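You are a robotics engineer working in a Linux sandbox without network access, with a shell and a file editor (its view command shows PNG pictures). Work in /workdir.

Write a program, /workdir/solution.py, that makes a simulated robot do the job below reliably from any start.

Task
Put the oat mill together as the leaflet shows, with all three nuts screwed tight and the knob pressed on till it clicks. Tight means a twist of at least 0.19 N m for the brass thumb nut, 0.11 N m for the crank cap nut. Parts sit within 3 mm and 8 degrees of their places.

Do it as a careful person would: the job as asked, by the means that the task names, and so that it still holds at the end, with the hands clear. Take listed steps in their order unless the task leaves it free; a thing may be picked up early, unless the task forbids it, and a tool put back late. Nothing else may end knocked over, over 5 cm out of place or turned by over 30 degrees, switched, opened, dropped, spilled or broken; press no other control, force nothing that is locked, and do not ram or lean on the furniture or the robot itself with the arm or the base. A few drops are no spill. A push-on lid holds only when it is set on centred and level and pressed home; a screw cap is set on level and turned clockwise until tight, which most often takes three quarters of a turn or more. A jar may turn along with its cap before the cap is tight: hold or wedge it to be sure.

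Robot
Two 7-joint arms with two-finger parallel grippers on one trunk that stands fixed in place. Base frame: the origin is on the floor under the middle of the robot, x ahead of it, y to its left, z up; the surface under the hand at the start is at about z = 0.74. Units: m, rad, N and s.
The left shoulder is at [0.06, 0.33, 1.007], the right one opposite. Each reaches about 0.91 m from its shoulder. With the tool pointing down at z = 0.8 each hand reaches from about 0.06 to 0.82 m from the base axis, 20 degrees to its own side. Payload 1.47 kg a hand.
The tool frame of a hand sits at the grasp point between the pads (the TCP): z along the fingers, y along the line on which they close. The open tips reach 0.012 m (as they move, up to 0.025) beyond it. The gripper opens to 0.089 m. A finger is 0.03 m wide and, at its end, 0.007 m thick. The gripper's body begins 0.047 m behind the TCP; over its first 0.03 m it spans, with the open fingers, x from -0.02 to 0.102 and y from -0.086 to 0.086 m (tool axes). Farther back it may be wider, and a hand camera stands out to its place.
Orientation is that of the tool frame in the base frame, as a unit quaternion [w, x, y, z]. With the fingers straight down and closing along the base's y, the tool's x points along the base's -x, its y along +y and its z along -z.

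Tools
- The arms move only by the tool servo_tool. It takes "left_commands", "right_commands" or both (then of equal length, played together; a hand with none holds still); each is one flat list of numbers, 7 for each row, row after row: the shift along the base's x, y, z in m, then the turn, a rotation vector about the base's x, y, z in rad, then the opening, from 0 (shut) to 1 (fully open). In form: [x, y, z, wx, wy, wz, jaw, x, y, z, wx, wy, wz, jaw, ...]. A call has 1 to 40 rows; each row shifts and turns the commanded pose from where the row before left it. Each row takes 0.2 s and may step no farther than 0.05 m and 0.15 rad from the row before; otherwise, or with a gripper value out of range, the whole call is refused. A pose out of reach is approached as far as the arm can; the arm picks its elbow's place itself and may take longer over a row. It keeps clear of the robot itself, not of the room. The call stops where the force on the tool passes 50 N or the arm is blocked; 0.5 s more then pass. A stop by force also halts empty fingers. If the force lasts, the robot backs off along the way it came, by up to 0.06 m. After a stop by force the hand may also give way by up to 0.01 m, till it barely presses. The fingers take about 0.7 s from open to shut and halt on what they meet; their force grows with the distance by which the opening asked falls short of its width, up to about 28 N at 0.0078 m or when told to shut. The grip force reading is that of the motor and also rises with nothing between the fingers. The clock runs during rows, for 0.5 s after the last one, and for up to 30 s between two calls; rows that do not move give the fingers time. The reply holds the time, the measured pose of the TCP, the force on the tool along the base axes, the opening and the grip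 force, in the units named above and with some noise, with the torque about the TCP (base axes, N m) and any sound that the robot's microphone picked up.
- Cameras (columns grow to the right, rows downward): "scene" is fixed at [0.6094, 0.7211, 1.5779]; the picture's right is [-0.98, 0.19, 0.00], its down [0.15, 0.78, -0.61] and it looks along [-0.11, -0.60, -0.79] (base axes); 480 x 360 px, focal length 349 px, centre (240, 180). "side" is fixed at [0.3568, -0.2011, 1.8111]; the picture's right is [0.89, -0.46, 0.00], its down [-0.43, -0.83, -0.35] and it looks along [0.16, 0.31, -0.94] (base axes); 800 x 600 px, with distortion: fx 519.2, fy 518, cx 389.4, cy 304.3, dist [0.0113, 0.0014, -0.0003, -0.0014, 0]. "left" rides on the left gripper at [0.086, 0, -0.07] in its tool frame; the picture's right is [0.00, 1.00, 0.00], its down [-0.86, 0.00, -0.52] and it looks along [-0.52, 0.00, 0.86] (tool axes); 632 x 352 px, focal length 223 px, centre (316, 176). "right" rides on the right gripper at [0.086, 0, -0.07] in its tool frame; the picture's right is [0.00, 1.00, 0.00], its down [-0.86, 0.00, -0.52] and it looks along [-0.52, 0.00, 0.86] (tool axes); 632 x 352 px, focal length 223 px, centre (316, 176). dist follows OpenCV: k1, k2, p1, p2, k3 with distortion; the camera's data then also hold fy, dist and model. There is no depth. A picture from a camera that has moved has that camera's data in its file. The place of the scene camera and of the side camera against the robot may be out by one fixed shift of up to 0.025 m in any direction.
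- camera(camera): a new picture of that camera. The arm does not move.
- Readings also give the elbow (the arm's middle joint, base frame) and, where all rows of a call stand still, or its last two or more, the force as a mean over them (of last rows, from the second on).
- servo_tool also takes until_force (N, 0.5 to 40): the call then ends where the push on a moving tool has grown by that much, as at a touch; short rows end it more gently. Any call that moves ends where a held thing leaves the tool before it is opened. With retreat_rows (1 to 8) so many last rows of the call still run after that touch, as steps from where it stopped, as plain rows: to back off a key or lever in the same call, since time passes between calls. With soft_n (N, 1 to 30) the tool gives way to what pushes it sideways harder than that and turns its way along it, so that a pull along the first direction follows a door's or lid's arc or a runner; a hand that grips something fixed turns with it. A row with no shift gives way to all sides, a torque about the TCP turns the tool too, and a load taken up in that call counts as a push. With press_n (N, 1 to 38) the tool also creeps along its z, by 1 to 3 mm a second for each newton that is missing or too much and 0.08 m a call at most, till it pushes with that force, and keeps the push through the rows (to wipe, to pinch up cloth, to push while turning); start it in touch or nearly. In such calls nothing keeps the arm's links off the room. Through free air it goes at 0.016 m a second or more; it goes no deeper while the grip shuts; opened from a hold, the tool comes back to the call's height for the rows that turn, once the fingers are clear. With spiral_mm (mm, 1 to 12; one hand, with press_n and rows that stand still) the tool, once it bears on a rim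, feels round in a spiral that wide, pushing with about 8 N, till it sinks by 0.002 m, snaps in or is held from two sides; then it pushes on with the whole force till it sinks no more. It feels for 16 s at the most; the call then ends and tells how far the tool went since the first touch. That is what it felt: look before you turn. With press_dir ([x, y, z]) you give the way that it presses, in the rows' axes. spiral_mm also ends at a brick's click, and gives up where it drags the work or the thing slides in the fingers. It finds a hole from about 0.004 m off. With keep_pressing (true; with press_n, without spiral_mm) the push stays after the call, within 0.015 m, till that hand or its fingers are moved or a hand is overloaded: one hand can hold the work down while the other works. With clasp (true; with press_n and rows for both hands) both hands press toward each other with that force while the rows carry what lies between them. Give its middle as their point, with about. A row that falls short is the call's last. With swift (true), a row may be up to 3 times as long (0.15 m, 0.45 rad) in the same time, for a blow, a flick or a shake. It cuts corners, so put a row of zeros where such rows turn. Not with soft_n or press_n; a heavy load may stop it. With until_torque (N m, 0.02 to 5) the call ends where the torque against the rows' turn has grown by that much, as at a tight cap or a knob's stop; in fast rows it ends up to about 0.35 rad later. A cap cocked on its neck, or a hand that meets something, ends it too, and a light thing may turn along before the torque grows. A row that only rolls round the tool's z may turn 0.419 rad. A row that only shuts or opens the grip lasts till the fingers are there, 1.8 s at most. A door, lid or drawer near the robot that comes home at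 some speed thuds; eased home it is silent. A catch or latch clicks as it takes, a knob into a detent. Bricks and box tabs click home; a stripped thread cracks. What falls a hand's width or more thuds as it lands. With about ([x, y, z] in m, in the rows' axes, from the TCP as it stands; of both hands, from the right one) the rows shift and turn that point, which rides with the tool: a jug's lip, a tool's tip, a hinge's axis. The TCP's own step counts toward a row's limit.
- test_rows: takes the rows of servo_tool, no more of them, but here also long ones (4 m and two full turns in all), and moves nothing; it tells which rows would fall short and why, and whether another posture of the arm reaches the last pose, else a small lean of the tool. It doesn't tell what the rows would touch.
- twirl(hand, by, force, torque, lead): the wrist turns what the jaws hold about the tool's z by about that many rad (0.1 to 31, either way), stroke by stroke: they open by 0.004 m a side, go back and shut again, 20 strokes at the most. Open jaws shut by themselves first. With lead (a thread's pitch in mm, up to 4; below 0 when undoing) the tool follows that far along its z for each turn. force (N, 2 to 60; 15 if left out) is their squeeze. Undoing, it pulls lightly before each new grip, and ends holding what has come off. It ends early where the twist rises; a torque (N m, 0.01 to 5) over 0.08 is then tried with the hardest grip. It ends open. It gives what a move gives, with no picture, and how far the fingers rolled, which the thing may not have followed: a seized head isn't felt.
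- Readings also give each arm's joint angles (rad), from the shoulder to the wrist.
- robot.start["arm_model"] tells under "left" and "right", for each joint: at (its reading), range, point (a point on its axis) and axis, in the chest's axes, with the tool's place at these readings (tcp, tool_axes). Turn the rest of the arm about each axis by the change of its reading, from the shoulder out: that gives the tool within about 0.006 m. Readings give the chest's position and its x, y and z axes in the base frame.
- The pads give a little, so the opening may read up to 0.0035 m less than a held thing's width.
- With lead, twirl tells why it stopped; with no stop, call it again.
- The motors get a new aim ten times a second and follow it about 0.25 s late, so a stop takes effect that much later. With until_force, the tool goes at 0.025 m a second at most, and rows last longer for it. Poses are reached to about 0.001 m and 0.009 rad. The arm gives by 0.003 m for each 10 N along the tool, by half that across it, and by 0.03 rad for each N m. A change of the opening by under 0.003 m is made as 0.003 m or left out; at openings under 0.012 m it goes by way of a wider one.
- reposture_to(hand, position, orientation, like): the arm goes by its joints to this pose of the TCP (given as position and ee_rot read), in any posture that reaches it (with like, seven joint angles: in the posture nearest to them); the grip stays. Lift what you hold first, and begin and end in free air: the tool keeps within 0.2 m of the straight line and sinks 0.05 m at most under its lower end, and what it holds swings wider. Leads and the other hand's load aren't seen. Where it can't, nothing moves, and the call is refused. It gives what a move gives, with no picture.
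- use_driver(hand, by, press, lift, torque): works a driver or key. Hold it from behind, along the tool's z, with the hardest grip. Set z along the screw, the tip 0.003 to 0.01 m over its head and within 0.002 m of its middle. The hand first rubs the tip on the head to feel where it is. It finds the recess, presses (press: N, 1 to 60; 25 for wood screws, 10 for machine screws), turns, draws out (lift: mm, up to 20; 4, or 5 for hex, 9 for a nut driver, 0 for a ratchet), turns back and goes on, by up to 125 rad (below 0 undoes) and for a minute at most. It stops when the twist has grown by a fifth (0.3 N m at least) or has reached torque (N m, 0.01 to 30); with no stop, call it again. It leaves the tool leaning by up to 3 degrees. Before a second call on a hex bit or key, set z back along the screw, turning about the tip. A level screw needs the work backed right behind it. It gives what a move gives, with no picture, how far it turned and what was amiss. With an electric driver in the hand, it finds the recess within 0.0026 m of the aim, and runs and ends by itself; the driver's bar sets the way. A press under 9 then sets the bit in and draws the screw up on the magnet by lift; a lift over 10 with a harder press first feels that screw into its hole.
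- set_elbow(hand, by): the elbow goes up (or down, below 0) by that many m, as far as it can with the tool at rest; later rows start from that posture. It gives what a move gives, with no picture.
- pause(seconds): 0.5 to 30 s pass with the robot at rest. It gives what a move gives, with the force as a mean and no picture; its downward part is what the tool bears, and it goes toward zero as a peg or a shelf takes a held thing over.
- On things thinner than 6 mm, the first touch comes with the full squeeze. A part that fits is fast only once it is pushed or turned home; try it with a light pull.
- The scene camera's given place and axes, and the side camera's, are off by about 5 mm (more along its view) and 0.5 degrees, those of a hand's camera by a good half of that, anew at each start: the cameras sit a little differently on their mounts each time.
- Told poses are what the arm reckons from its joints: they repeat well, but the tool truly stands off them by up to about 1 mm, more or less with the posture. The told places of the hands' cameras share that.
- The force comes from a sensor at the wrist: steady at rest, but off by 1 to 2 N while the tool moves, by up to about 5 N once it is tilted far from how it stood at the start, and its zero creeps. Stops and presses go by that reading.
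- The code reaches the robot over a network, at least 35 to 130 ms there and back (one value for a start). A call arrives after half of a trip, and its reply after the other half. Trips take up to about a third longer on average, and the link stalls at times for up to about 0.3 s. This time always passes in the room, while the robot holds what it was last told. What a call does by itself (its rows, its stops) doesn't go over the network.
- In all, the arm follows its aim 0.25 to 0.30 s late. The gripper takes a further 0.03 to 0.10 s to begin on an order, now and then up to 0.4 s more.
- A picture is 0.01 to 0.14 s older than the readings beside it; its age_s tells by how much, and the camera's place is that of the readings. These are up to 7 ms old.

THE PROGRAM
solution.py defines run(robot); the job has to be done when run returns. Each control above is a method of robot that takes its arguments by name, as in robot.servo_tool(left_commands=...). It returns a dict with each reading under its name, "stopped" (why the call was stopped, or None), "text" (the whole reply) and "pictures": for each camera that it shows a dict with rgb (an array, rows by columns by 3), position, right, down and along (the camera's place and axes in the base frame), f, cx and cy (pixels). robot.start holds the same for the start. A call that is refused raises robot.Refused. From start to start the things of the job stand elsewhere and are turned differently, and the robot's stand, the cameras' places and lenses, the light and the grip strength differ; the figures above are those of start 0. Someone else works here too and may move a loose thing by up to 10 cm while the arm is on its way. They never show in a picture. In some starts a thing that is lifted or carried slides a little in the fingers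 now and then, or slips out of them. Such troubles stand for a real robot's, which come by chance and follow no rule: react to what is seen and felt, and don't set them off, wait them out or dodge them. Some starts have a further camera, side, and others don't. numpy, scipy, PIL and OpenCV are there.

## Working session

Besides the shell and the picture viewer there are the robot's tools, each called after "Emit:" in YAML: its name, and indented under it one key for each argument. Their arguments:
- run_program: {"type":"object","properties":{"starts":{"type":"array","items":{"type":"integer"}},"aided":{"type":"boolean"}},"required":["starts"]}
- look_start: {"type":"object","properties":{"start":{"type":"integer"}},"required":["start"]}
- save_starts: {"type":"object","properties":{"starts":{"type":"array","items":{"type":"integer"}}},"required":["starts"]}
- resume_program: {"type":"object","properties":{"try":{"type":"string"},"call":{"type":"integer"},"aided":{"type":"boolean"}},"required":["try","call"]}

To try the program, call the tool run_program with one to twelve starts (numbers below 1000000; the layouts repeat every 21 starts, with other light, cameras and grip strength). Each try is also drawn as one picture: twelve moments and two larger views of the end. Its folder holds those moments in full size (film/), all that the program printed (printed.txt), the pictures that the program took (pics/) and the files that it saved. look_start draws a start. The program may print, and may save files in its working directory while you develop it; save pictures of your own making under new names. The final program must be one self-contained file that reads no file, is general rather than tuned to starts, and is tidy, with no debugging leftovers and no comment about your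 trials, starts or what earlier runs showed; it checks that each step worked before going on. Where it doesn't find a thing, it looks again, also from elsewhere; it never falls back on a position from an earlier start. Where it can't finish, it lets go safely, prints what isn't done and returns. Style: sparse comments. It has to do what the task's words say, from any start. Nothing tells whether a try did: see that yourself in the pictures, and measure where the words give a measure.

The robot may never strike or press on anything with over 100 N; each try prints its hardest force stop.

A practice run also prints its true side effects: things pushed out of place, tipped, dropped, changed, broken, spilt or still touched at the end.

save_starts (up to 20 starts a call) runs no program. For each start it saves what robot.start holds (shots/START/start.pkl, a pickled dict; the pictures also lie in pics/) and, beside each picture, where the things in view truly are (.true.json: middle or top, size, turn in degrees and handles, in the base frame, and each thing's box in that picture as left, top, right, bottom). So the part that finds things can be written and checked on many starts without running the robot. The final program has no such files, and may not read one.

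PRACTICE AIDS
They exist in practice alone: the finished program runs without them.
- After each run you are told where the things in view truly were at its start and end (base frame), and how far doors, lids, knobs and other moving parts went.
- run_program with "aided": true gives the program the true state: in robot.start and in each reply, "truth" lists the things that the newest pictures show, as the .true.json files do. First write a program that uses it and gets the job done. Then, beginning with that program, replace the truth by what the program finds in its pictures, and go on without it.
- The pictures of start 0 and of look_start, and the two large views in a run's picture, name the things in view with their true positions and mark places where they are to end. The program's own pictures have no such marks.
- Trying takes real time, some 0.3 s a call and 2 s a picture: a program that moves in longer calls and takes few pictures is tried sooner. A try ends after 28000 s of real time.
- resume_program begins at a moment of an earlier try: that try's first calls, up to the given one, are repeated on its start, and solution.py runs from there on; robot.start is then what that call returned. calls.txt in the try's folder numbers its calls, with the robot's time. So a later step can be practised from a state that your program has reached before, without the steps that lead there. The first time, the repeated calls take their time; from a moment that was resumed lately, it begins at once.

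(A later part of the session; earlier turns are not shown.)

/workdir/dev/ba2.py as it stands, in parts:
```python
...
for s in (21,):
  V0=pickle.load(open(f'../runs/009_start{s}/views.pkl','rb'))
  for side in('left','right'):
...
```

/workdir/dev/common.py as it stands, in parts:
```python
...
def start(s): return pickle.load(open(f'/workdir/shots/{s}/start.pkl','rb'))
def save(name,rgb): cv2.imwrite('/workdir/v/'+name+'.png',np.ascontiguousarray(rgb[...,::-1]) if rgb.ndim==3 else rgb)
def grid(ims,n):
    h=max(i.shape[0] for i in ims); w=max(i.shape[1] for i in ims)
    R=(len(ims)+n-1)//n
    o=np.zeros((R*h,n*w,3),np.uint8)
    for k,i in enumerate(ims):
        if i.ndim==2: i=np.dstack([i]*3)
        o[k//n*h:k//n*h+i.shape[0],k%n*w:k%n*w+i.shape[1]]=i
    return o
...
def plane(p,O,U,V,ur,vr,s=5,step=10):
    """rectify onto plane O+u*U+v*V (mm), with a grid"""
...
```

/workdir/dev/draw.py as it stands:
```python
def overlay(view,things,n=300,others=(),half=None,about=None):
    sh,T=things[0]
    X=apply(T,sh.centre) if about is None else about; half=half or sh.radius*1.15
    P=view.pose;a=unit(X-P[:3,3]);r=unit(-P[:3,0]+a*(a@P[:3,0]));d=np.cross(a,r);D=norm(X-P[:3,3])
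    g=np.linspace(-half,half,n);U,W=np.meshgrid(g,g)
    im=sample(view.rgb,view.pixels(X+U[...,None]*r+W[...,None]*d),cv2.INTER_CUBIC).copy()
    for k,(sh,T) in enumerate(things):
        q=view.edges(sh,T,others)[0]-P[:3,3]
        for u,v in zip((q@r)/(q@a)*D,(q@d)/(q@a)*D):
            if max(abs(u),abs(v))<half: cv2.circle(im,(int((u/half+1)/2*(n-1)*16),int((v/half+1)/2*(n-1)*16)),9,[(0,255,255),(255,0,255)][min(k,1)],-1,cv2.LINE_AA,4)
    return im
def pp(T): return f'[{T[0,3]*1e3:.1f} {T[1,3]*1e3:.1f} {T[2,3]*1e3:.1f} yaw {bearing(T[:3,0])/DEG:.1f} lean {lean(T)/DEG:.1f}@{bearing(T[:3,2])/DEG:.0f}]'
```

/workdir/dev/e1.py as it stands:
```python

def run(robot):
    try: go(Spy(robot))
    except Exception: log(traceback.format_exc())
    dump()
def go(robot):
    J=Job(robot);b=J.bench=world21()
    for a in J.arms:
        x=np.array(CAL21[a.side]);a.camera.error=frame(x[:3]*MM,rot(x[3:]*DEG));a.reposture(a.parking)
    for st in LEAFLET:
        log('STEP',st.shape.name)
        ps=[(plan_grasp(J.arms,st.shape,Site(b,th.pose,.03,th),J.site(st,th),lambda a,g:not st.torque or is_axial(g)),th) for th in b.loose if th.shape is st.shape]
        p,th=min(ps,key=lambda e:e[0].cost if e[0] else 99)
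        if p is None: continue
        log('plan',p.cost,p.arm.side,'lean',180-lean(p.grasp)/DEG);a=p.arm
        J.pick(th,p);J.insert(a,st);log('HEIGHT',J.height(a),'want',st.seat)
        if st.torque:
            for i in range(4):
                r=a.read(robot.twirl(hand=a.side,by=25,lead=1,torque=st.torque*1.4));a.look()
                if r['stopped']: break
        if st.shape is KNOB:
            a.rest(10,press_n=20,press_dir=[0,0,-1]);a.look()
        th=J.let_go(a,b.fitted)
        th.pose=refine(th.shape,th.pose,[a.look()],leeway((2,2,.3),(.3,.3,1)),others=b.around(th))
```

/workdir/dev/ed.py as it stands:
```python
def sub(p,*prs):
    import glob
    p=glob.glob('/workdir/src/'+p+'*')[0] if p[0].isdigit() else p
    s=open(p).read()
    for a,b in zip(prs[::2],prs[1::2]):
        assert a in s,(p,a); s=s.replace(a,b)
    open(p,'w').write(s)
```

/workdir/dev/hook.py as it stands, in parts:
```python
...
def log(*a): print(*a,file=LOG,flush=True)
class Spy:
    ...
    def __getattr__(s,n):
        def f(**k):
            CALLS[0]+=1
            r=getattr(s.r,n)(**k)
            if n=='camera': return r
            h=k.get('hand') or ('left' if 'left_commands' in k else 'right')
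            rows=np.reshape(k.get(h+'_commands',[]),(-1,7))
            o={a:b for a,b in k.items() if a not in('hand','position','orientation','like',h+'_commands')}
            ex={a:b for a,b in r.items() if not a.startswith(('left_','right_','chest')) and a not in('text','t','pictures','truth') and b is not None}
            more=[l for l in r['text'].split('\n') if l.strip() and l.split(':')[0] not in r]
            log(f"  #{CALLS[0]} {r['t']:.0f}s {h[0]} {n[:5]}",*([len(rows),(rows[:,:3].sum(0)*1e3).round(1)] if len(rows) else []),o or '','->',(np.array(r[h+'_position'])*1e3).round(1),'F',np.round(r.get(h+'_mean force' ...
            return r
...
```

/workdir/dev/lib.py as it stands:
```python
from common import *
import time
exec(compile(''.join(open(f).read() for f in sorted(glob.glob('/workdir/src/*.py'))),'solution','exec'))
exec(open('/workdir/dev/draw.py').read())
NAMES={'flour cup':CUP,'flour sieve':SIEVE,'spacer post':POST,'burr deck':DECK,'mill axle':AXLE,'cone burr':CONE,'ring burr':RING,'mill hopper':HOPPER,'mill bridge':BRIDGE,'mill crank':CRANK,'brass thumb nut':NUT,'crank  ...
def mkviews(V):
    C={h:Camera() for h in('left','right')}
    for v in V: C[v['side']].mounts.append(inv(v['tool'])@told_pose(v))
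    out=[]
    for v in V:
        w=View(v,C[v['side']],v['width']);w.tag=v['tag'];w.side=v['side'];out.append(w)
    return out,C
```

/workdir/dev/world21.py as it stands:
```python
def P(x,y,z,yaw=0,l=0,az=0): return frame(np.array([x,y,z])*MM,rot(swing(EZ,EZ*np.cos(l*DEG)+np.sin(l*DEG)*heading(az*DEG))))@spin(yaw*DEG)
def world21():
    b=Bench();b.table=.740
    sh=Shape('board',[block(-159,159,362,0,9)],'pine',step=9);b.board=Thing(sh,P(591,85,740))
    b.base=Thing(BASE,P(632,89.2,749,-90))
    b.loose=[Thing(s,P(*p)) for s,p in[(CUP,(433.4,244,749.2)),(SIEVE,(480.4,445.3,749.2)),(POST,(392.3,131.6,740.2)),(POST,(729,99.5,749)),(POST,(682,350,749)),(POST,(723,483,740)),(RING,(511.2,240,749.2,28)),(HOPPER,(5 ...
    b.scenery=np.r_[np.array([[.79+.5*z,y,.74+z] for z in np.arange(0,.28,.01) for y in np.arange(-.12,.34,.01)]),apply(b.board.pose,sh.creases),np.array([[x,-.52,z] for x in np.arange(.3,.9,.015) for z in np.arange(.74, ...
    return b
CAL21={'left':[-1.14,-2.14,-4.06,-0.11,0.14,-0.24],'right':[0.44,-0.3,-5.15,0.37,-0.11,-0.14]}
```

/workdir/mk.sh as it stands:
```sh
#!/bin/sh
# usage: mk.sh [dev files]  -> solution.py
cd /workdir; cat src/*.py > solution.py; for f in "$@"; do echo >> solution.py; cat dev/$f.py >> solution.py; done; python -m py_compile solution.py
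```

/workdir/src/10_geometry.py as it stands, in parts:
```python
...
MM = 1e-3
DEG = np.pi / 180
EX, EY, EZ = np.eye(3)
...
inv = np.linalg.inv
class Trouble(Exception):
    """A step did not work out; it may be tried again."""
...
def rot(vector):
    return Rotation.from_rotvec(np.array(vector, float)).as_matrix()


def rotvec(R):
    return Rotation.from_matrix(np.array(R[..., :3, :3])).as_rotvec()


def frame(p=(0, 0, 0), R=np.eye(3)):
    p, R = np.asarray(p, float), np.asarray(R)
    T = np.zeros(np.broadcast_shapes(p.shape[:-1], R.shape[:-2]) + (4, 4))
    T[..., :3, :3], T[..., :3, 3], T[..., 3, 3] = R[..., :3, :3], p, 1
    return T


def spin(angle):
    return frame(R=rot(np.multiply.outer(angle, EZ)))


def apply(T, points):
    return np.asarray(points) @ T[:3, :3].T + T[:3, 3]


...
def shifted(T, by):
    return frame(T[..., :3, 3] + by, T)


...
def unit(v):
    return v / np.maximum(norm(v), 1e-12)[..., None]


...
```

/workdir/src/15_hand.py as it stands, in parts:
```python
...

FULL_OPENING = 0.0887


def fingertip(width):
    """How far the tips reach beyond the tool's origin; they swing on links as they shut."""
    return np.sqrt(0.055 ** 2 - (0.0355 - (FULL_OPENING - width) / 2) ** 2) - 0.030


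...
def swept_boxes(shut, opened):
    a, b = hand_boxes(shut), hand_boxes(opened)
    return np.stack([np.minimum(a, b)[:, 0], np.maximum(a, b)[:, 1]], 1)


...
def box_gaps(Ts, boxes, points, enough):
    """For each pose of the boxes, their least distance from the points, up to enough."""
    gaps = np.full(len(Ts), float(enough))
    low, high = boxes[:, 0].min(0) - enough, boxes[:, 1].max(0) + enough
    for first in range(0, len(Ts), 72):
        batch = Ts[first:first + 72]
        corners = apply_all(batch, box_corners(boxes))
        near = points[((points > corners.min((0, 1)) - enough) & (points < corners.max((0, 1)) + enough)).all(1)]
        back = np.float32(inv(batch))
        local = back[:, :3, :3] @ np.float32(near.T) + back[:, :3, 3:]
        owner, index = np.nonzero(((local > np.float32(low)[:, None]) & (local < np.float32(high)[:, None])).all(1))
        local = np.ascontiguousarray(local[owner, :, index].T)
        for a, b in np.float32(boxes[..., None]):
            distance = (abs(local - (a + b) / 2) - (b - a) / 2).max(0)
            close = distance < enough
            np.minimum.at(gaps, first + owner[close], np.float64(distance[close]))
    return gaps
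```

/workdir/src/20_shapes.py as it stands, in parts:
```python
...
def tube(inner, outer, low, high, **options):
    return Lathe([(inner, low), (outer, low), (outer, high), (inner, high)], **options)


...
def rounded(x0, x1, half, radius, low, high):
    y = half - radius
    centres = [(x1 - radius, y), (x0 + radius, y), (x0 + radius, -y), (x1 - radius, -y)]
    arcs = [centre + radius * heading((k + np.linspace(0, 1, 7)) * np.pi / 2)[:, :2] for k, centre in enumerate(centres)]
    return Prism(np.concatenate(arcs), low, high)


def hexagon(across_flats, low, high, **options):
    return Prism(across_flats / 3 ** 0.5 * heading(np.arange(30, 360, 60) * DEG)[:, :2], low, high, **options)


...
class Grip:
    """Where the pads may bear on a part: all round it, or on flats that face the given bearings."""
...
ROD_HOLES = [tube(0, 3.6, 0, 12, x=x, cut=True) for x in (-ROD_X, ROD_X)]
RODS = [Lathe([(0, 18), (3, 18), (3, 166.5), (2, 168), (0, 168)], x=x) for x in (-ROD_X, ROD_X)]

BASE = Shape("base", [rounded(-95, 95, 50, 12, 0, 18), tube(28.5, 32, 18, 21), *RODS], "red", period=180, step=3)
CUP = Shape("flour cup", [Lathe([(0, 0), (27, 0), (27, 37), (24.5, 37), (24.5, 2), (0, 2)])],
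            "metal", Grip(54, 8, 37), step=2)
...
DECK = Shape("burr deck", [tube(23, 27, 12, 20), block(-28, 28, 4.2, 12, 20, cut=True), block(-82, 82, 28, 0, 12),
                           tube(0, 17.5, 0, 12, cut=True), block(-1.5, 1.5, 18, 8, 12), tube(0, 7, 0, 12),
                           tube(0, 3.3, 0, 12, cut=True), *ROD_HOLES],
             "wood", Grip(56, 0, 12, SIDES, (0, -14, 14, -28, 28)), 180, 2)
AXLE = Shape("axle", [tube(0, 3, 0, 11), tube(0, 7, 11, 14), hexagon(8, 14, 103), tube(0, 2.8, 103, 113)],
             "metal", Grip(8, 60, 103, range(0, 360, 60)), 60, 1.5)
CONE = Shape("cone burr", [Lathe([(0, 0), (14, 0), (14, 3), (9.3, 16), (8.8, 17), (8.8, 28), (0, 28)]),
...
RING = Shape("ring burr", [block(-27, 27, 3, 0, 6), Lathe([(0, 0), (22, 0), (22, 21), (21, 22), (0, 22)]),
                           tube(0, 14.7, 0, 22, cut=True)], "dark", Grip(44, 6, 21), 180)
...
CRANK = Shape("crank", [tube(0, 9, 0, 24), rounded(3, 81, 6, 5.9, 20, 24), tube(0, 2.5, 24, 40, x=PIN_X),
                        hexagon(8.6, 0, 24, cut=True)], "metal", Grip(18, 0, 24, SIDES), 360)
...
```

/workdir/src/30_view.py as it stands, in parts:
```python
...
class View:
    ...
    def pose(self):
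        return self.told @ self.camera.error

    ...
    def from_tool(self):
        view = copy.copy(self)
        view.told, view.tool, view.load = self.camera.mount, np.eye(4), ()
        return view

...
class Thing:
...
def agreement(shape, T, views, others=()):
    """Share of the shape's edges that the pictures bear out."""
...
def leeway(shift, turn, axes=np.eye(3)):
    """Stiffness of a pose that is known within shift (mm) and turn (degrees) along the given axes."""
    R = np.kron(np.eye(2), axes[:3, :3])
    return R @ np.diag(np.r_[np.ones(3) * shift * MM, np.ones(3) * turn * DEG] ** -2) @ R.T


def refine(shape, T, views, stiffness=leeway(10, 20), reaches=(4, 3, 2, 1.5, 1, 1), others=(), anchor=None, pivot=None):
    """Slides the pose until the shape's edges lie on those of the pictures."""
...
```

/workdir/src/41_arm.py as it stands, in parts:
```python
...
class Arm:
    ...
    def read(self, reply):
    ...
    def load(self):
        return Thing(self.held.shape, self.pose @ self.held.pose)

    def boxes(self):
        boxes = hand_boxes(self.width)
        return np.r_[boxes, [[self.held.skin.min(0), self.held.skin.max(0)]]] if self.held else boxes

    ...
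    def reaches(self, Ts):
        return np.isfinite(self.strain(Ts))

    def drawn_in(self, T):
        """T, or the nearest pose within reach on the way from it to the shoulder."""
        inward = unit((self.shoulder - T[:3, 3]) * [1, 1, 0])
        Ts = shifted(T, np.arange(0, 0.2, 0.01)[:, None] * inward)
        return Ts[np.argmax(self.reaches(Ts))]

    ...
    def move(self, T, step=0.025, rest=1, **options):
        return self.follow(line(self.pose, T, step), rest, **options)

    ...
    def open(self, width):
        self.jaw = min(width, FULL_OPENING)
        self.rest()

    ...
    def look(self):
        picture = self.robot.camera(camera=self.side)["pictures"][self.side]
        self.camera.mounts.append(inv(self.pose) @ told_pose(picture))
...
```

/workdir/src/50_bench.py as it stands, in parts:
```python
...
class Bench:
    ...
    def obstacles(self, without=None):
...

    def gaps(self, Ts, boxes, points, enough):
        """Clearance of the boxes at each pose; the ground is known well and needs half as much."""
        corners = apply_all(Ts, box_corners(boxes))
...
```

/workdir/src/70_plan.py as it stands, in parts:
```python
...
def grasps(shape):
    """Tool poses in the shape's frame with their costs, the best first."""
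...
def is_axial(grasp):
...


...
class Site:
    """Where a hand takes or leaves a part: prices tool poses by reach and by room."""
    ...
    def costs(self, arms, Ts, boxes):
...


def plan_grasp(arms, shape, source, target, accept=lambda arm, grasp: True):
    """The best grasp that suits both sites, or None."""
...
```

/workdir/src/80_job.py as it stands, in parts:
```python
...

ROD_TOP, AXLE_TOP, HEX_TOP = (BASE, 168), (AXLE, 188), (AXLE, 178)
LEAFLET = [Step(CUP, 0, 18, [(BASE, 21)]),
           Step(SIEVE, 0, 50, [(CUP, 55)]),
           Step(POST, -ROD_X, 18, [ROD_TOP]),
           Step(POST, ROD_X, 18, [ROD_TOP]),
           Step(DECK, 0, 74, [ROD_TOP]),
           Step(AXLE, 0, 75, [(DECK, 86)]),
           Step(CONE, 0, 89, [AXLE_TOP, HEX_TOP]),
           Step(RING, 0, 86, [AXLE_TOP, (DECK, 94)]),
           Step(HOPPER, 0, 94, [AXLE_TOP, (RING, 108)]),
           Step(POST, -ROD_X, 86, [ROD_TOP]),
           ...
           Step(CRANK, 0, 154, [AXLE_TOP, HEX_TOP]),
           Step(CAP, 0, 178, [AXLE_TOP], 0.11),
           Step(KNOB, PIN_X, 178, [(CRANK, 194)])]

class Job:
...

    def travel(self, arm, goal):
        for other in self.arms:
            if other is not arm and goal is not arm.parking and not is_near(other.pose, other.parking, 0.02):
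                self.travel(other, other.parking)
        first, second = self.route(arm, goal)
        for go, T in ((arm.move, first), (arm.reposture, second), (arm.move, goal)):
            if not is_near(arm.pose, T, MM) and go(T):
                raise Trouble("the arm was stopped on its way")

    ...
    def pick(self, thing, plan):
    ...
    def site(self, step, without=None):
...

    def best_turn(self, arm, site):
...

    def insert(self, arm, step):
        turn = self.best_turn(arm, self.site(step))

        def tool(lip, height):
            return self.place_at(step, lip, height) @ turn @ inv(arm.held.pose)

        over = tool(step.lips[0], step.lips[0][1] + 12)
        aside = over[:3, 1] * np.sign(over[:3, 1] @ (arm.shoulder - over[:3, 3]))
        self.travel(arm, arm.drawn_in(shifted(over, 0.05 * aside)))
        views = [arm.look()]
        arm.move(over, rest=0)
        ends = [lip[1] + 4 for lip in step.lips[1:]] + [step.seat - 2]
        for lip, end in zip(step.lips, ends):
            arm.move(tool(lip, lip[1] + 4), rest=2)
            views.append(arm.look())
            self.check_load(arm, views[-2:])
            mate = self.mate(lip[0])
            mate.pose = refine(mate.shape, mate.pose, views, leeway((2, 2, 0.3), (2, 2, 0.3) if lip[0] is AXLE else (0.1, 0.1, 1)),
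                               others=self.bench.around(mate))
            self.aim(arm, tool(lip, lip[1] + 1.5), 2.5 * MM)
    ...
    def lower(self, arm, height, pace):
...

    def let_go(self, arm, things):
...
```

View /workdir/runs/010_start21/film.png

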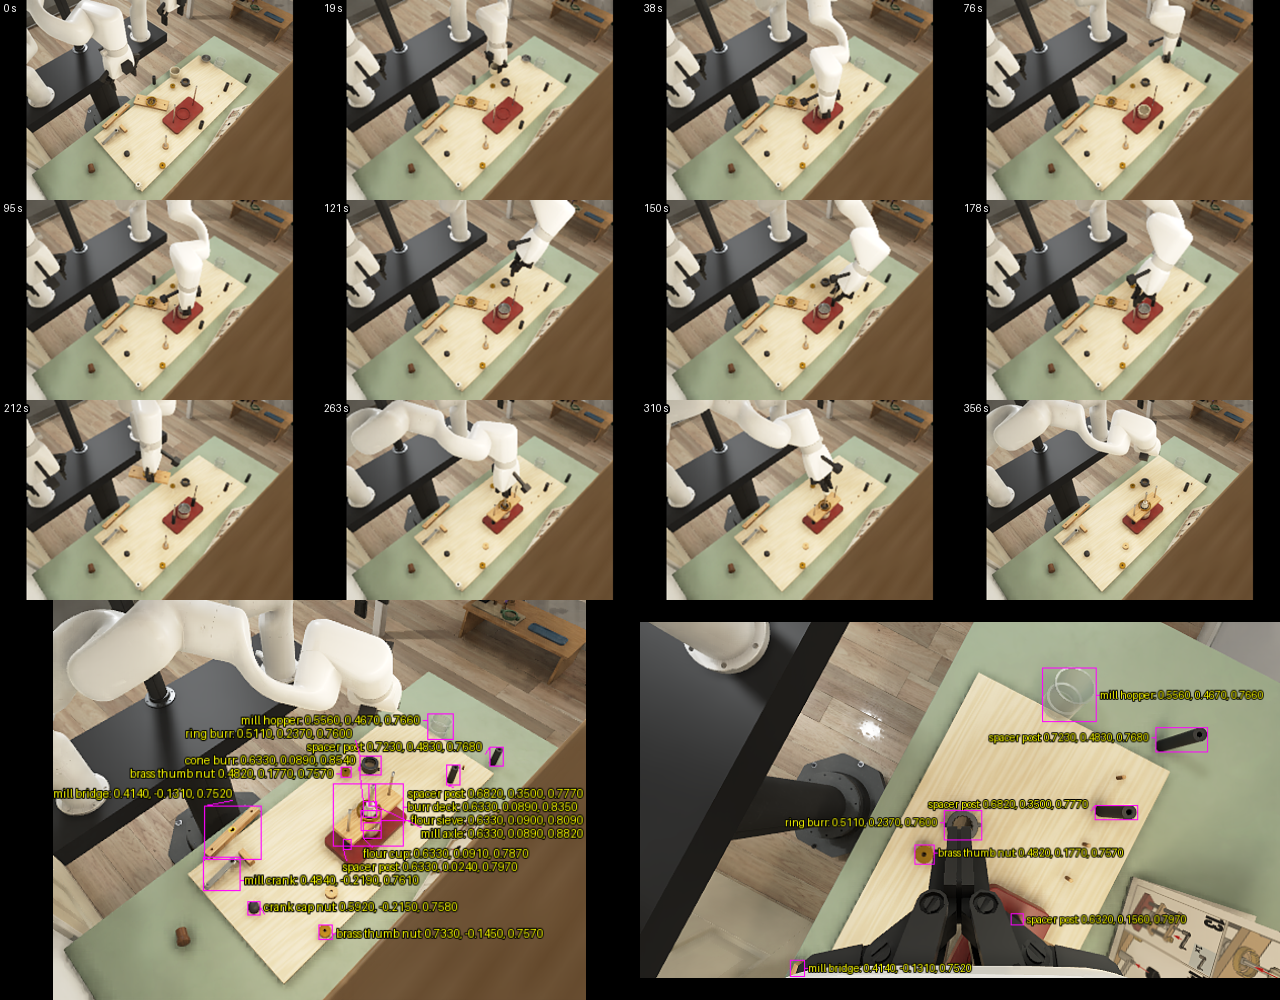

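```bash
cd /workdir/dev && cat >> lib.py <<'E'
def rundir(run,s=None): return glob.glob(f'/workdir/runs/{run:03d}_start{"*" if s is None else s}')[0]
SHAPES={sh.name:sh for sh in [*NAMES.values(),BASE]}
def runviews(run,s=None,cal=None):
    V=pickle.load(open(rundir(run,s)+'/views.pkl','rb'))
    for v in V:
        if v['rgb'].ndim<3: v['rgb']=cv2.imdecode(v['rgb'],1)
    W,C=mkviews(V)
    for v,w in zip(V,W):
        if v.get('held'): w.load=[Thing(SHAPES[v['held'][0]],v['tool']@v['held'][1])]
        if 'error' in v: C[v['side']].error=v['error']
    for i,w in enumerate(W): w.n=i
    for h,x in (cal or {}).items(): x=np.array(x);C[h].error=frame(x[:3]*MM,rot(x[3:]*DEG))
    return W,C
def vplane(v,O,U,W,ur,vr,s=6,step=5):
    Pp=v.pose;return plane(dict(v.picture,position=Pp[:3,3],right=Pp[:3,0],down=Pp[:3,1],along=Pp[:3,2]),O,U,W,ur,vr,s,step)
E
cat > fits.py <<'E'
import sys
from common import *
d=glob.glob(f'/workdir/runs/{int(sys.argv[1]):03d}_start{sys.argv[2]}')[0]
F=pickle.load(open(d+'/fits.pkl','rb'));ix=eval('np.r_['+sys.argv[3]+']') if len(sys.argv)>3 else range(len(F))
save('a',grid([cv2.imdecode(F[i],1) for i in ix],min(8,len(ix))))
E
cat > vs.py <<'E'
import sys
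from common import *
d=glob.glob(f'/workdir/runs/{int(sys.argv[1]):03d}_start{sys.argv[2]}')[0]
F=pickle.load(open(d+'/views.pkl','rb'));ix=eval('np.r_['+sys.argv[3]+']')
save('a',grid([cv2.putText(cv2.imdecode(F[i]['rgb'],1),str(i),(3,15),0,.6,(255,0,0),2) for i in ix],min(3,len(ix))))
E
cat > q.py <<'E'
from lib import *
exec(open('world21.py').read())
V,C=runviews(10,cal=CAL21)
ims=[]
for i,O,r in[(20,(.632,.1555,.749),(-185,-140)),(28,(.632,.0237,.749),(-185,-140)),(41,(.6825,-.0762,.749),(-125,-80)),(44,(.632,.1547,.749),(-185,-140)),(48,(.632,.0887,.749),(-205,-160)),(52,(.6328,.0887,.749),(-205,-160)),(48,(.632,.0887,.749),(-115,-70))]:
    v=V[i];ims.append(vplane(v,O,unit(np.cross(EZ,v.eye-O)),-EZ,(-14,14),r,8))
v=V[44];T=v.load[0].pose;ims.append(vplane(v,T[:3,3],unit(np.cross(EZ,v.eye-T[:3,3])),-EZ,(-14,14),(-35,10),8))
F=pickle.load(open(rundir(10)+'/fits.pkl','rb'))
a=grid(ims,8);b=grid([cv2.imdecode(F[i],1) for i in(9,13,15,16,27,28,31,33,34,37,39,40,41,42,45,46)],8)
save('a',grid([a,b],1)[np.r_[0:360,480:960]])
E
python q.py; grep -E "#26|#229" ../runs/010_start21/log.txt
```

```text
  #26 56s l servo 10 [0. 0. 0.] {'press_n': 6, 'spiral_mm': 3, 'press_dir': [0, 0, -1]} -> [633.8  90.9 808.7] F [-0.6 -0.4  5. ] w54.1 {"left joints allow a turn about the tool's z of": [1.745, -5.236], 'the left tool went since the first touch': [0.0007, 0.0015, 0.0], 'stops so far': '3, the hardest at 50 N'} 
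  #229 356s r servo 11 [ -6.3  -7.8 225. ]  -> [511.  229.5 971.3] F [-0.7 -0.7 -0.3] w0.0 {'stopped': 'stopped in row 7 (right hand): the held thing left the tool; the commanded pose is now the measured one', "right joints allow a turn about the tool's z of": [4.538, -1.571], 'heard': 'thud', 'stops so far': '3, the hardest at 50 N', 'stopped in row 7 (right hand)': 'the held thing left the tool; the commanded pose is now the measured one'} 
```

View /workdir/v/a.png

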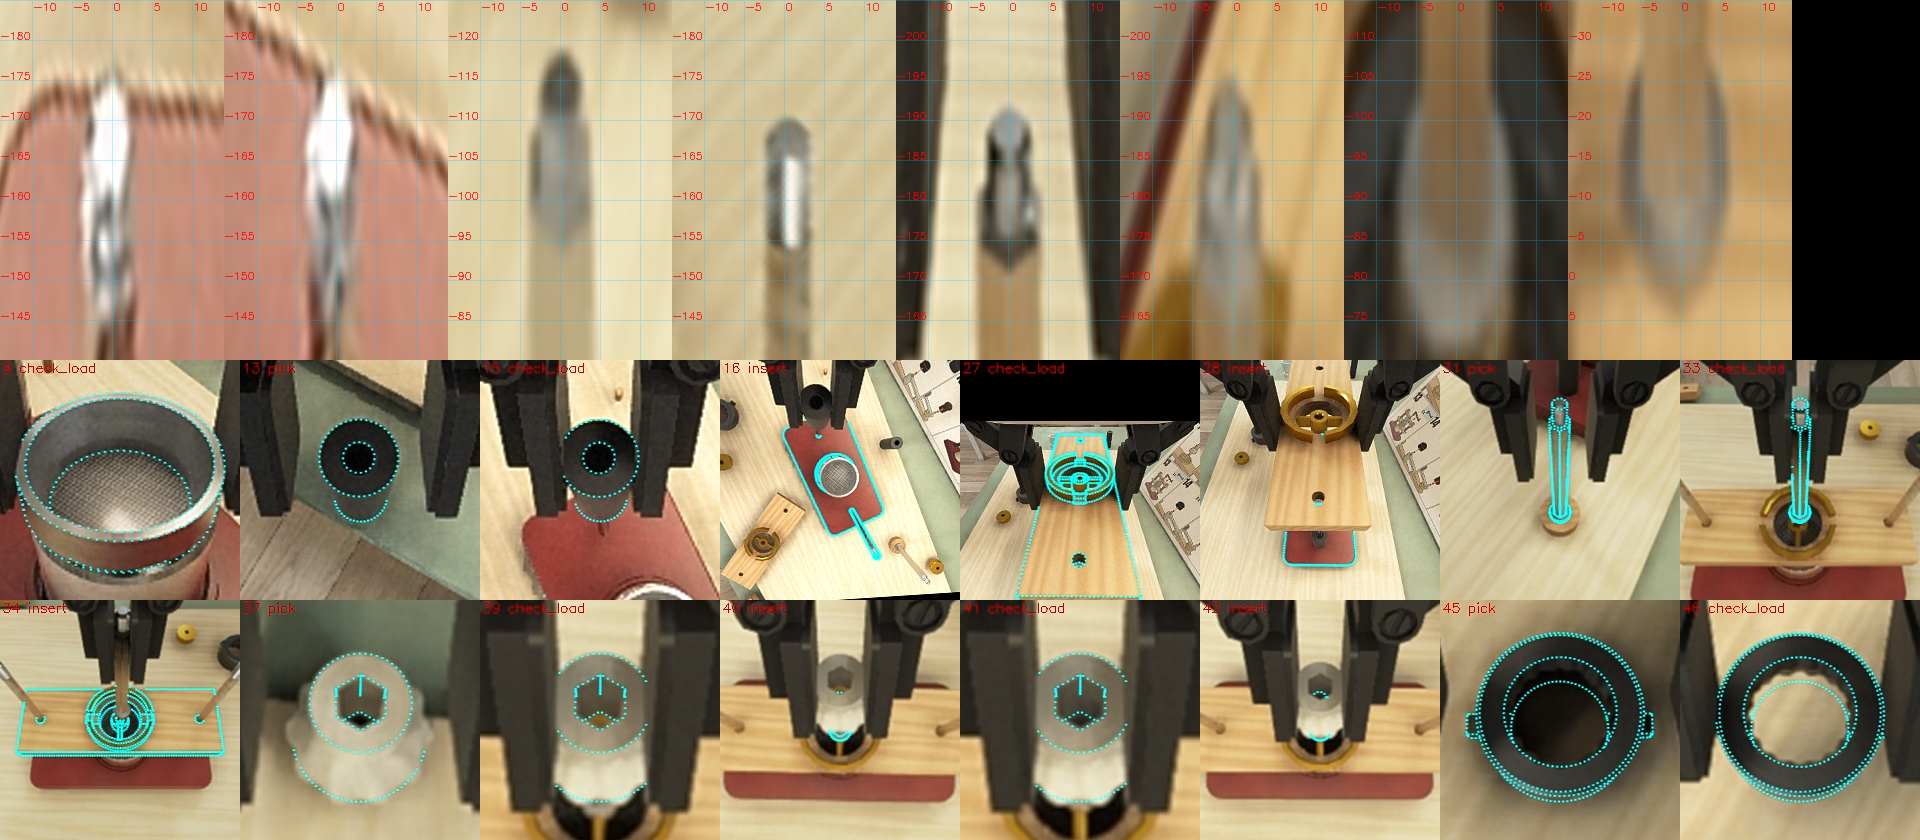

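```bash
cd /workdir/dev && python - <<'E'
from ed import sub
sub('20','[(0, 18), (3, 18), (3, 166.5), (2, 168), (0, 168)]','[(0, 19), (3, 19), (2.8, 168), (0, 168)]','rounded(-95, 95, 50, 12, 0, 18), tube(28.5, 32, 18, 21)','rounded(-95, 95, 50, 12, 0, 19), tube(28.5, 32, 19, 22)',
'tube(0, 3, 0, 11), tube(0, 7, 11, 14), hexagon(8, 14, 103), tube(0, 2.8, 103, 113)','tube(0, 3, 0, 12), tube(0, 7, 12, 15), hexagon(8, 15, 101.5), tube(0, 2.6, 101.5, 113)','Grip(8, 60, 103','Grip(8, 60, 101')
sub('80','''(AXLE, 188), (AXLE, 178)''','(AXLE, 189), (AXLE, 178)','0, 18, [(BASE, 21)]','0, 20, [(BASE, 23)]','0, 50, [(CUP, 55)]','0, 51, [(CUP, 57)]','X, 18,','X, 20,','0, 74,','0, 76,','0, 75, [(DECK, 86)]','0, 76, [(DECK, 88)]','0, 89','0, 91','0, 86, [AXLE_TOP, (DECK, 94)]','0, 88, [AXLE_TOP, (DECK, 96)]','0, 94, [AXLE_TOP, (RING, 108)]','0, 96, [AXLE_TOP, (RING, 110)]','X, 86','X, 88','142','144','154','156','0, 178, [AXLE_TOP]','0, 180, [AXLE_TOP]','178, [(CRANK, 194)]','180, [(CRANK, 196)]',
'''        aside = over[:3, 1] * np.sign(over[:3, 1] @ (arm.shoulder - over[:3, 3]))
        self.travel(arm, arm.drawn_in(shifted(over, 0.05 * aside)))
        views = [arm.look()]
        arm.move(over, rest=0)
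''','''        views = []
        for side in (-1, 1):
            self.travel(arm, self.with_room(arm, shifted(over, 0.05 * side * over[:3, 1])))
            views.append(arm.look())
        self.travel(arm, over)
''','''    def travel(self''','''    def with_room(self, arm, T):
        """T, raised and drawn in as far as it takes for the hand to stand free."""
        Ts = np.array([arm.drawn_in(shifted(T, rise * EZ)) for rise in np.arange(0, 0.25, 0.015)])
        free = arm.reaches(Ts) & (self.bench.gaps(Ts, arm.boxes(), self.bench.obstacles(), 0.01) > 8 * MM)
        if not free.any():
            raise Trouble("no room for the hand")
        return Ts[np.argmax(free)]

    def travel(self''')
sub('15','''    """For each pose of the boxes, their least distance from the points, up to enough."""''','''    """For each pose of the boxes, their least distance from the points; that of the fingertips counts double."""''','''        for a, b in np.float32(boxes[..., None]):
            distance = (abs(local - (a + b) / 2) - (b - a) / 2).max(0)
''','''        for k, (a, b) in enumerate(np.float32(boxes[..., None])):
            distance = (abs(local - (a + b) / 2) - (b - a) / 2).max(0) * (2 if k in FINGERTIPS else 1)
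''','FULL_OPENING = 0.0887\n','FULL_OPENING = 0.0887\nFINGERTIPS = (0, 1, 4, 5)\n')
sub('hook.py',"a not in('text','t','pictures','truth')","a not in('text','t','pictures','truth','stops so far') and 'joints allow' not in a and not a.startswith('stopped in')","            more=","            if 'stopped' in ex: ex['stopped']=ex['stopped'].replace('; the commanded pose is now the measured one','').replace('the force on the tool changed by as much as was asked','touch')\n            more=")
sub('e1.py',"        J.pick(th,p);J.insert(a,st);log","""        for i in range(2):
            try: J.pick(th,p);J.insert(a,st);break
            except Trouble as e:
                log('TROUBLE',e);a.held=None;b.loose.append(th)
                a.open(1);J.travel(a,th.pose@p.grasp@frame(-.08*EZ));th.pose=refine(th.shape,th.pose,[a.look()],leeway((9,9,.1),(.1,.1,9)),(12,8,6,4,2,1))
        log""","        if p is None: continue\n","""        if p is None:
            spot=Site(b,P(520,60,749),.03,th);p=plan_grasp(J.arms,st.shape,Site(b,th.pose,.03,th),spot);a=p.arm;J.pick(th,p)
            T=spot.pose@J.best_turn(a,spot)@inv(a.held.pose);J.travel(a,shifted(T,.008*EZ));J.lower(a,-1,1);th=J.let_go(a,b.loose)
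            p=plan_grasp(J.arms,st.shape,Site(b,th.pose,.03,th),J.site(st,th),lambda a,g:is_axial(g))
""")
E
cd ..; ./mk.sh draw hook world21 e1
```

```text
(no output)
```

Emit:
run_program:
  starts: [21]

```text
start 21: the program ran to its end; ended at 419 s after 276 calls; force stops 0; side effects: none; picture: runs/011_start21/film.png
truly, at the start (base frame, m): flour cup middle [0.434, 0.244, 0.767], turned 93.0 degrees; flour sieve middle [0.481, 0.445, 0.758], turned 94.0 degrees; spacer post middle [0.393, 0.132, 0.768], turned 20.0 degrees; spacer post middle [0.723, 0.483, 0.768], turned 167.0 degrees; spacer post middle [0.682, 0.35, 0.777], turned -90.0 degrees; spacer post middle [0.729, 0.1, 0.777], turned 131.0 degrees; burr deck middle [0.477, 0.034, 0.759], turned -149.0 degrees; mill axle middle [0.682, -0.075, 0.806], turned -90.0 degrees; cone burr middle [0.723, -0.264, 0.763], turned -174.0 degrees; ring burr middle [0.512, 0.24, 0.76], turned 28.0 degrees; mill hopper middle [0.556, 0.467, 0.767], turned -4.0 degrees; mill bridge middle [0.414, -0.131, 0.752], turned 98.0 degrees; mill crank middle [0.484, -0.219, 0.761], turned -90.0 degrees; brass thumb nut middle [0.482, 0.177, 0.757], turned 74.0 degrees; brass thumb nut middle [0.733, -0.145, 0.757], turned -73.0 degrees; crank cap nut middle [0.592, -0.215, 0.758], turned -90.0 degrees
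truly, at the end (base frame, m): flour cup middle [0.632, 0.089, 0.787], turned -122.0 degrees; flour sieve middle [0.632, 0.089, 0.809], turned 168.0 degrees; spacer post middle [0.632, 0.156, 0.797], turned 53.0 degrees; spacer post middle [0.723, 0.483, 0.768], turned 167.0 degrees; spacer post middle [0.682, 0.35, 0.777], turned -90.0 degrees; spacer post middle [0.632, 0.024, 0.797], turned -103.0 degrees; burr deck middle [0.632, 0.09, 0.835], turned -90.0 degrees; mill axle middle [0.632, 0.089, 0.882], turned 30.0 degrees; cone burr middle [0.632, 0.089, 0.854], turned 90.0 degrees; ring burr middle [0.52, 0.06, 0.76], turned 0.0 degrees; mill hopper middle [0.556, 0.467, 0.766], turned -4.0 degrees; mill bridge middle [0.414, -0.131, 0.752], turned 98.0 degrees; mill crank middle [0.484, -0.219, 0.761], turned -90.0 degrees; brass thumb nut middle [0.482, 0.177, 0.757], turned 74.0 degrees; brass thumb nut middle [0.733, -0.145, 0.757], turned -73.0 degrees; crank cap nut middle [0.592, -0.215, 0.758], turned -90.0 degrees
```

```bash
cd /workdir/dev && tail -8 ../runs/011_start21/log.txt | cut -c1-200; grep HEIGHT ../runs/011_start21/log.txt; cat > q.py <<'E'
from lib import *
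exec(open('world21.py').read())
class R: start=start(0)
J=Job(R);A=J.arms
b=J.bench=world21()
for st in LEAFLET[:7]:
    th=[t for t in b.loose if t.shape is st.shape][0];th.pose=J.site(st).pose;b.loose.remove(th);b.fitted.append(th)
st=LEAFLET[7];th=[t for t in b.loose if t.shape is RING][0]
src,tg=Site(b,th.pose,.03,th),J.site(st,th);n=0
for c,g in grasps(RING):
    sp=spin(RING.grip.yaws)@g;bx=swept_boxes(.044,.053)
    gp=b.gaps(tg.pose@sp,bx,tg.points,.007)
    if gp.max()>.0015:
        print(round(c,2),round(np.arcsin(g[2,0])/DEG),(apply(g,EZ*fingertip(.044))*1e3).round(1),(gp*1e3).round().astype(int));print(tg.costs(A,tg.pose@sp,bx).round(1));print(src.costs(A,src.pose@sp,bx).round(1));n+=1
        if n>1: break
E
python q.py
```

```text
  File "solution.py", line 1057, in run
    try: go(Spy(robot))
         ~~^^^^^^^^^^^^
  File "solution.py", line 1072, in go
    log('plan',p.cost,p.arm.side,'lean',180-lean(p.grasp)/DEG);a=p.arm
               ^^^^^^
AttributeError: 'NoneType' object has no attribute 'cost'

HEIGHT 20.64450897651271 want 20
HEIGHT 51.22337937150845 want 51
HEIGHT 20.380236960236054 want 20
HEIGHT 21.102024398709784 want 20
HEIGHT 81.99155510675693 want 76
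HEIGHT 79.30592176489981 want 76
HEIGHT 91.25373002790593 want 91
1.62 60 [-8.   0.  20.5] [  3  -1  -1  -2  -8  -9 -11 -11 -11 -11 -11 -11 -11  -8  -8  -3 -10 -13 -12 -13 -10  -2  -7  -9 -11 -11 -11 -11 -11 -11 -11  -9  -7  -1  -1  -1]
[[inf inf inf inf inf inf inf inf inf inf inf inf inf inf inf inf inf inf inf inf inf inf inf inf inf inf inf inf inf inf inf inf inf inf inf inf]
 [2.9 inf inf inf inf inf inf inf inf inf inf inf inf inf inf inf inf inf inf inf inf inf inf inf inf inf inf inf inf inf inf inf inf inf inf inf]]
[[inf inf inf inf inf inf inf 4.6 1.5 1.4 1.3 1.2 1.2 1.2 1.2 1.2 1.3 1.4 1.6 inf inf inf inf inf inf inf inf 1.7 1.5 1.5 1.5 1.5 1.5 1.5 inf inf]
 [inf inf inf inf inf inf inf inf inf inf inf inf inf inf inf inf inf inf inf inf inf inf 1.3 1.1 1.1 1.1 1.3 inf inf inf inf inf inf 1.6 inf inf]]
1.69 70 [-8.  0. 22.] [  2  -1  -1  -1  -5 -10  -7 -11 -11 -11 -11 -11  -7 -11 -10 -23 -30 -35 -36 -34 -29 -24 -11 -11  -8 -11 -11 -11 -11 -11  -8 -11  -5  -1  -1  -1]
[[inf inf inf inf inf inf inf inf inf inf inf inf inf inf inf inf inf inf inf inf inf inf inf inf inf inf inf inf inf inf inf inf inf inf inf inf]
 [3.8 inf inf inf inf inf inf inf inf inf inf inf inf inf inf inf inf inf inf inf inf inf inf inf inf inf inf inf inf inf inf inf inf inf inf inf]]
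[[inf inf inf inf inf inf inf inf inf inf inf inf 3.4 inf inf inf inf 3.8 inf inf inf inf inf inf inf inf inf inf 4.1 3.8 3.8 3.8 3.7 3.7 3.7 inf]
 [inf inf inf inf inf inf inf inf inf inf inf inf inf inf inf inf inf inf inf inf inf inf 2.1 1.5 1.6 1.7 2.  inf inf inf inf inf inf inf 3.7 inf]]
```

```bash
cd /workdir/dev && sed -i 's/if gp.max()>.0015:/if gp.max()>.0015 and abs(g[2,0])<.6:/' q.py; python q.py; awk '/STEP burr deck/,/STEP cone/' ../runs/011_start21/log.txt | sed 's/  */ /g' | cut -c1-190 | grep -E "fit|until|HEI"
```

```text
2.11 32 [-8.   0.  17.5] [  2   0  -7  -8  -6 -11  -6  -2   0   0   0  -2  -6 -11  -6  -8  -7   0   2   1  -8  -8  -6 -11  -6  -2   0   0   0  -2  -6 -11  -6  -8  -7   0]
[[2.6 inf inf inf inf inf inf inf inf inf inf inf inf inf inf inf inf inf inf inf inf inf inf inf inf inf inf inf inf inf inf inf inf inf inf inf]
 [2.5 inf inf inf inf inf inf inf inf inf inf inf inf inf inf inf inf inf inf inf inf inf inf inf inf inf inf inf inf inf inf inf inf inf inf inf]]
[[0.9 inf inf inf inf inf inf 0.9 0.7 0.5 0.4 0.3 0.3 0.3 0.3 0.3 0.4 0.6 0.8 inf inf inf inf inf inf 0.7 0.5 0.3 0.3 0.3 0.3 0.3 0.3 0.5 0.6 0.7]
 [0.3 1.1 inf inf inf inf inf inf inf inf inf inf inf inf inf inf inf inf inf inf inf inf 0.3 0.3 0.3 0.4 0.7 0.9 inf inf 0.8 0.7 0.5 0.3 0.3 0.3]]
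2.31 -32 [ 8.   0.  17.5] [  2   1  -8  -8  -6 -11  -6  -2   0   0   0  -2  -6 -11  -6  -8  -7   0   2   0  -7  -8  -6 -11  -6  -2   0   0   0  -2  -6 -11  -6  -8  -7   0]
[[inf inf inf inf inf inf inf inf inf inf inf inf inf inf inf inf inf inf 2.6 inf inf inf inf inf inf inf inf inf inf inf inf inf inf inf inf inf]
 [inf inf inf inf inf inf inf inf inf inf inf inf inf inf inf inf inf inf 2.5 inf inf inf inf inf inf inf inf inf inf inf inf inf inf inf inf inf]]
[[0.8 inf inf inf inf inf inf 0.7 0.5 0.3 0.3 0.3 0.3 0.3 0.3 0.3 0.3 0.3 0.3 inf inf inf inf inf 0.3 0.3 0.3 0.3 0.3 0.3 0.3 0.3 0.3 0.3 0.4 0.6]
 [inf inf inf inf 0.3 0.3 0.3 0.4 0.7 0.9 inf inf 0.8 0.7 0.5 0.3 0.3 0.3 0.3 inf inf inf inf inf inf inf inf inf inf inf inf inf inf inf inf inf]]
 fit24 pick burr deck v[36] [476.4 34.1 749.0 yaw 30.8 lean 0.0@-147] moved [-0.8 0.8 -0. ] [ 0. -0. -0.] ag 0.57
 #151 245s l servo 10 [ -3.7 -2.2 -34.9] {'until_force': 6} -> [479.6 35.9 775.6] F [-0.3 -0.8 0. ] w71.5 
 fit25 pick burr deck v[36, 37] [476.5 34.2 748.9 yaw 30.8 lean 0.1@-158] moved [ 0.1 0.1 -0.1] [ 0. -0. 0.] ag 0.52
 fit26 check_load burr deck v[38] [-0.7 0.4 26.9 yaw 180.0 lean 171.9@-0] moved [-0.5 0.4 -0.1] [-0. -0.1 -0. ] ag 0.51
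 fit27 check_load burr deck v[40, 41] [-1.1 0.5 26.5 yaw 180.0 lean 171.9@-0] moved [-0.4 0.1 -0.4] [ 0. 0.1 -0. ] ag 0.19
 fit28 insert base v[39, 40, 41] [631.6 89.8 748.2 yaw -90.1 lean 0.1@153] moved [-0.2 -0. -0.1] [ 0. -0. -0.] ag 0.56
 #174 272s l servo 9 [ 0. 0. -6.5] {'until_force': 5} -> [631.7 92.8 937.8] F [-0.3 -0.5 -1.1] w55.9 
 #175 276s l servo 18 [ 0. 0. -79.2] {'until_force': 5} -> [631.7 92.6 859.4] F [-0.1 -0.7 -1. ] w55.9 
 #176 278s l servo 11 [ 0. 0. -10.8] {'until_force': 5} -> [631.9 92.5 856.6] F [-0.8 -0.8 0.2] w55.9 {'stopped': "stopped in row 7 (left hand): touch; the commanded pose now lies on the row
HEIGHT 81.99155510675693 want 76
 fit29 go burr deck v[44] [632.4 90.2 830.1 yaw 90.0 lean 0.3@-145] moved [ 0.9 0.3 -0.1] [ 0. -0. 0.2] ag 0.26
 fit30 pick axle v[45] [682.4 -76.0 749.1 yaw -89.1 lean 0.0@-141] moved [ 0.2 -0.2 -0. ] [ 0. -0. 0.9] ag 0.49
 #187 293s r servo 10 [ 3.2 -4.2 -35.3] {'until_force': 6} -> [681. -73.2 848.6] F [-0.4 -0.1 -0.4] w23.9 
 fit31 pick axle v[45, 46] [682.3 -75.9 749.1 yaw -90.6 lean 0.0@-137] moved [-0. 0.2 -0. ] [ 0. -0. -1.5] ag 0.53
 fit32 check_load axle v[47] [-11.0 0.2 99.1 yaw 30.2 lean 171.9@-0] moved [-0.1 0.2 0. ] [-0. -0.1 -0. ] ag 0.41
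 fit33 check_load axle v[49, 50] [-10.8 0.2 99.2 yaw 30.2 lean 171.9@0] moved [0.3 0. 0.1] [ 0. -0. 0.] ag 0.33
 fit34 insert burr deck v[48, 49, 50] [632.4 89.8 829.2 yaw 89.9 lean 0.3@-144] moved [ 0. -0.3 -0.9] [ 0. 0. -0.1] ag 0.49
 #210 319s r servo 9 [ 0. 0. -6.1] {'until_force': 5} -> [630.6 87.4 930.6] F [-0.3 -0.2 -0.8] w8.0 
 #211 321s r servo 10 [ 0. 0. -8.7] {'until_force': 5} -> [630.8 87.3 927.2] F [-0.2 -0.2 0.2] w8.0 {'stopped': "stopped in row 8 (right hand): touch; the commanded pose now lies on the row'
HEIGHT 79.30592176489981 want 76
 fit35 go axle v[53] [632.4 89.6 827.5 yaw 30.3 lean 0.1@69] moved [-0.2 -0.4 -0. ] [-0. 0. 0.2] ag 0.45
```

```bash
cd /workdir/dev && cat > q.py <<'E'
from lib import *
exec(open('world21.py').read())
V,C=runviews(11,cal=CAL21);ims=[]
H=inv(V[39].tool)@V[39].load[0].pose
for i in range(38,44):
    v=V[i].from_tool();T=refine(DECK,H,[v],leeway(10,10),(12,10,8,6,4,3,2,1,1));print(i,((T-H)[:3,3]*1e3).round(1),(rotvec(T@inv(H))/DEG).round(1),round(agreement(DECK,T,[v]),2),V[i].tool[2,:3],V[i].width)
    if i<41: ims.append(V[i].rgb)
save('a',grid(ims,3))
E
python q.py;awk '/STEP burr deck/,/STEP cone/' ../runs/011_start21/log.txt | sed 's/  */ /g' | cut -c1-190 | sed -n '9,19p'
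```

```text
38 [-0.4  0.6  0.6] [-0.2 -0.2  0. ] 0.51 [ 0.1395 -0.003  -0.9902] 0.0559
39 [-1.3  0.5  5.5] [ 0.2 -0.4  0.1] 0.49 [ 0.1458 -0.0012 -0.9893] 0.0559
40 [-1.2  0.5  5.2] [ 0.2 -0.3  0.1] 0.49 [ 0.1378 -0.0018 -0.9905] 0.0559
41 [-1.1  0.5  4.8] [ 0.2 -0.9 -0.2] 0.48 [ 0.1429 -0.0043 -0.9897] 0.0559
42 [-1.1  0.5  4.7] [ 0.2 -0.9 -0.2] 0.47 [ 0.1368 -0.0013 -0.9906] 0.0559
43 [-1.   0.4  5.4] [0.3 0.1 0.1] 0.47 [ 0.1399 -0.002  -0.9902] 0.0559
 #151 245s l servo 10 [ -3.7 -2.2 -34.9] {'until_force': 6} -> [479.6 35.9 775.6] F [-0.3 -0.8 0. ] w71.5 
 fit25 pick burr deck v[36, 37] [476.5 34.2 748.9 yaw 30.8 lean 0.1@-158] moved [ 0.1 0.1 -0.1] [ 0. -0. 0.] ag 0.52
 #153 247s l servo 3 [0. 0. 0.] -> [479.6 36. 775.6] F [-0.5 -0.6 0.2] w55.9 
 #154 249s l servo 7 [ 0. 0. 30.] -> [479.9 35.8 806.1] F [-0.5 -0.5 -1.1] w55.9 
 fit26 check_load burr deck v[38] [-0.7 0.4 26.9 yaw 180.0 lean 171.9@-0] moved [-0.5 0.4 -0.1] [-0. -0.1 -0. ] ag 0.51
 #156 252s l servo 10 [ 0. 0. 200.] -> [ 479.6 36. 1005.8] F [-0.2 -0.7 -1.4] w55.9 
 #157 254s l repos -> [ 681.8 92.6 1006. ] F [-0.4 -0.9 -1.2] w55.9 
 #158 255s l servo 4 [ 0.1 0.4 -50.9] -> [682.3 93.3 955.2] F [-0.5 -0.7 -1.4] w55.9 
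 #160 256s l servo 3 [ 0. 0. 49.8] -> [ 682.3 93.5 1005. ] F [-0.1 -0.5 -1.1] w55.9 
 #161 258s l repos -> [ 582. 93.4 1005.1] F [-0.4 -0.7 -1.3] w55.9 
 #162 259s l servo 4 [ -0.1 -0.2 -50.1] -> [581.9 92.9 955.2] F [-0.4 -0.5 -1. ] w55.9 
```

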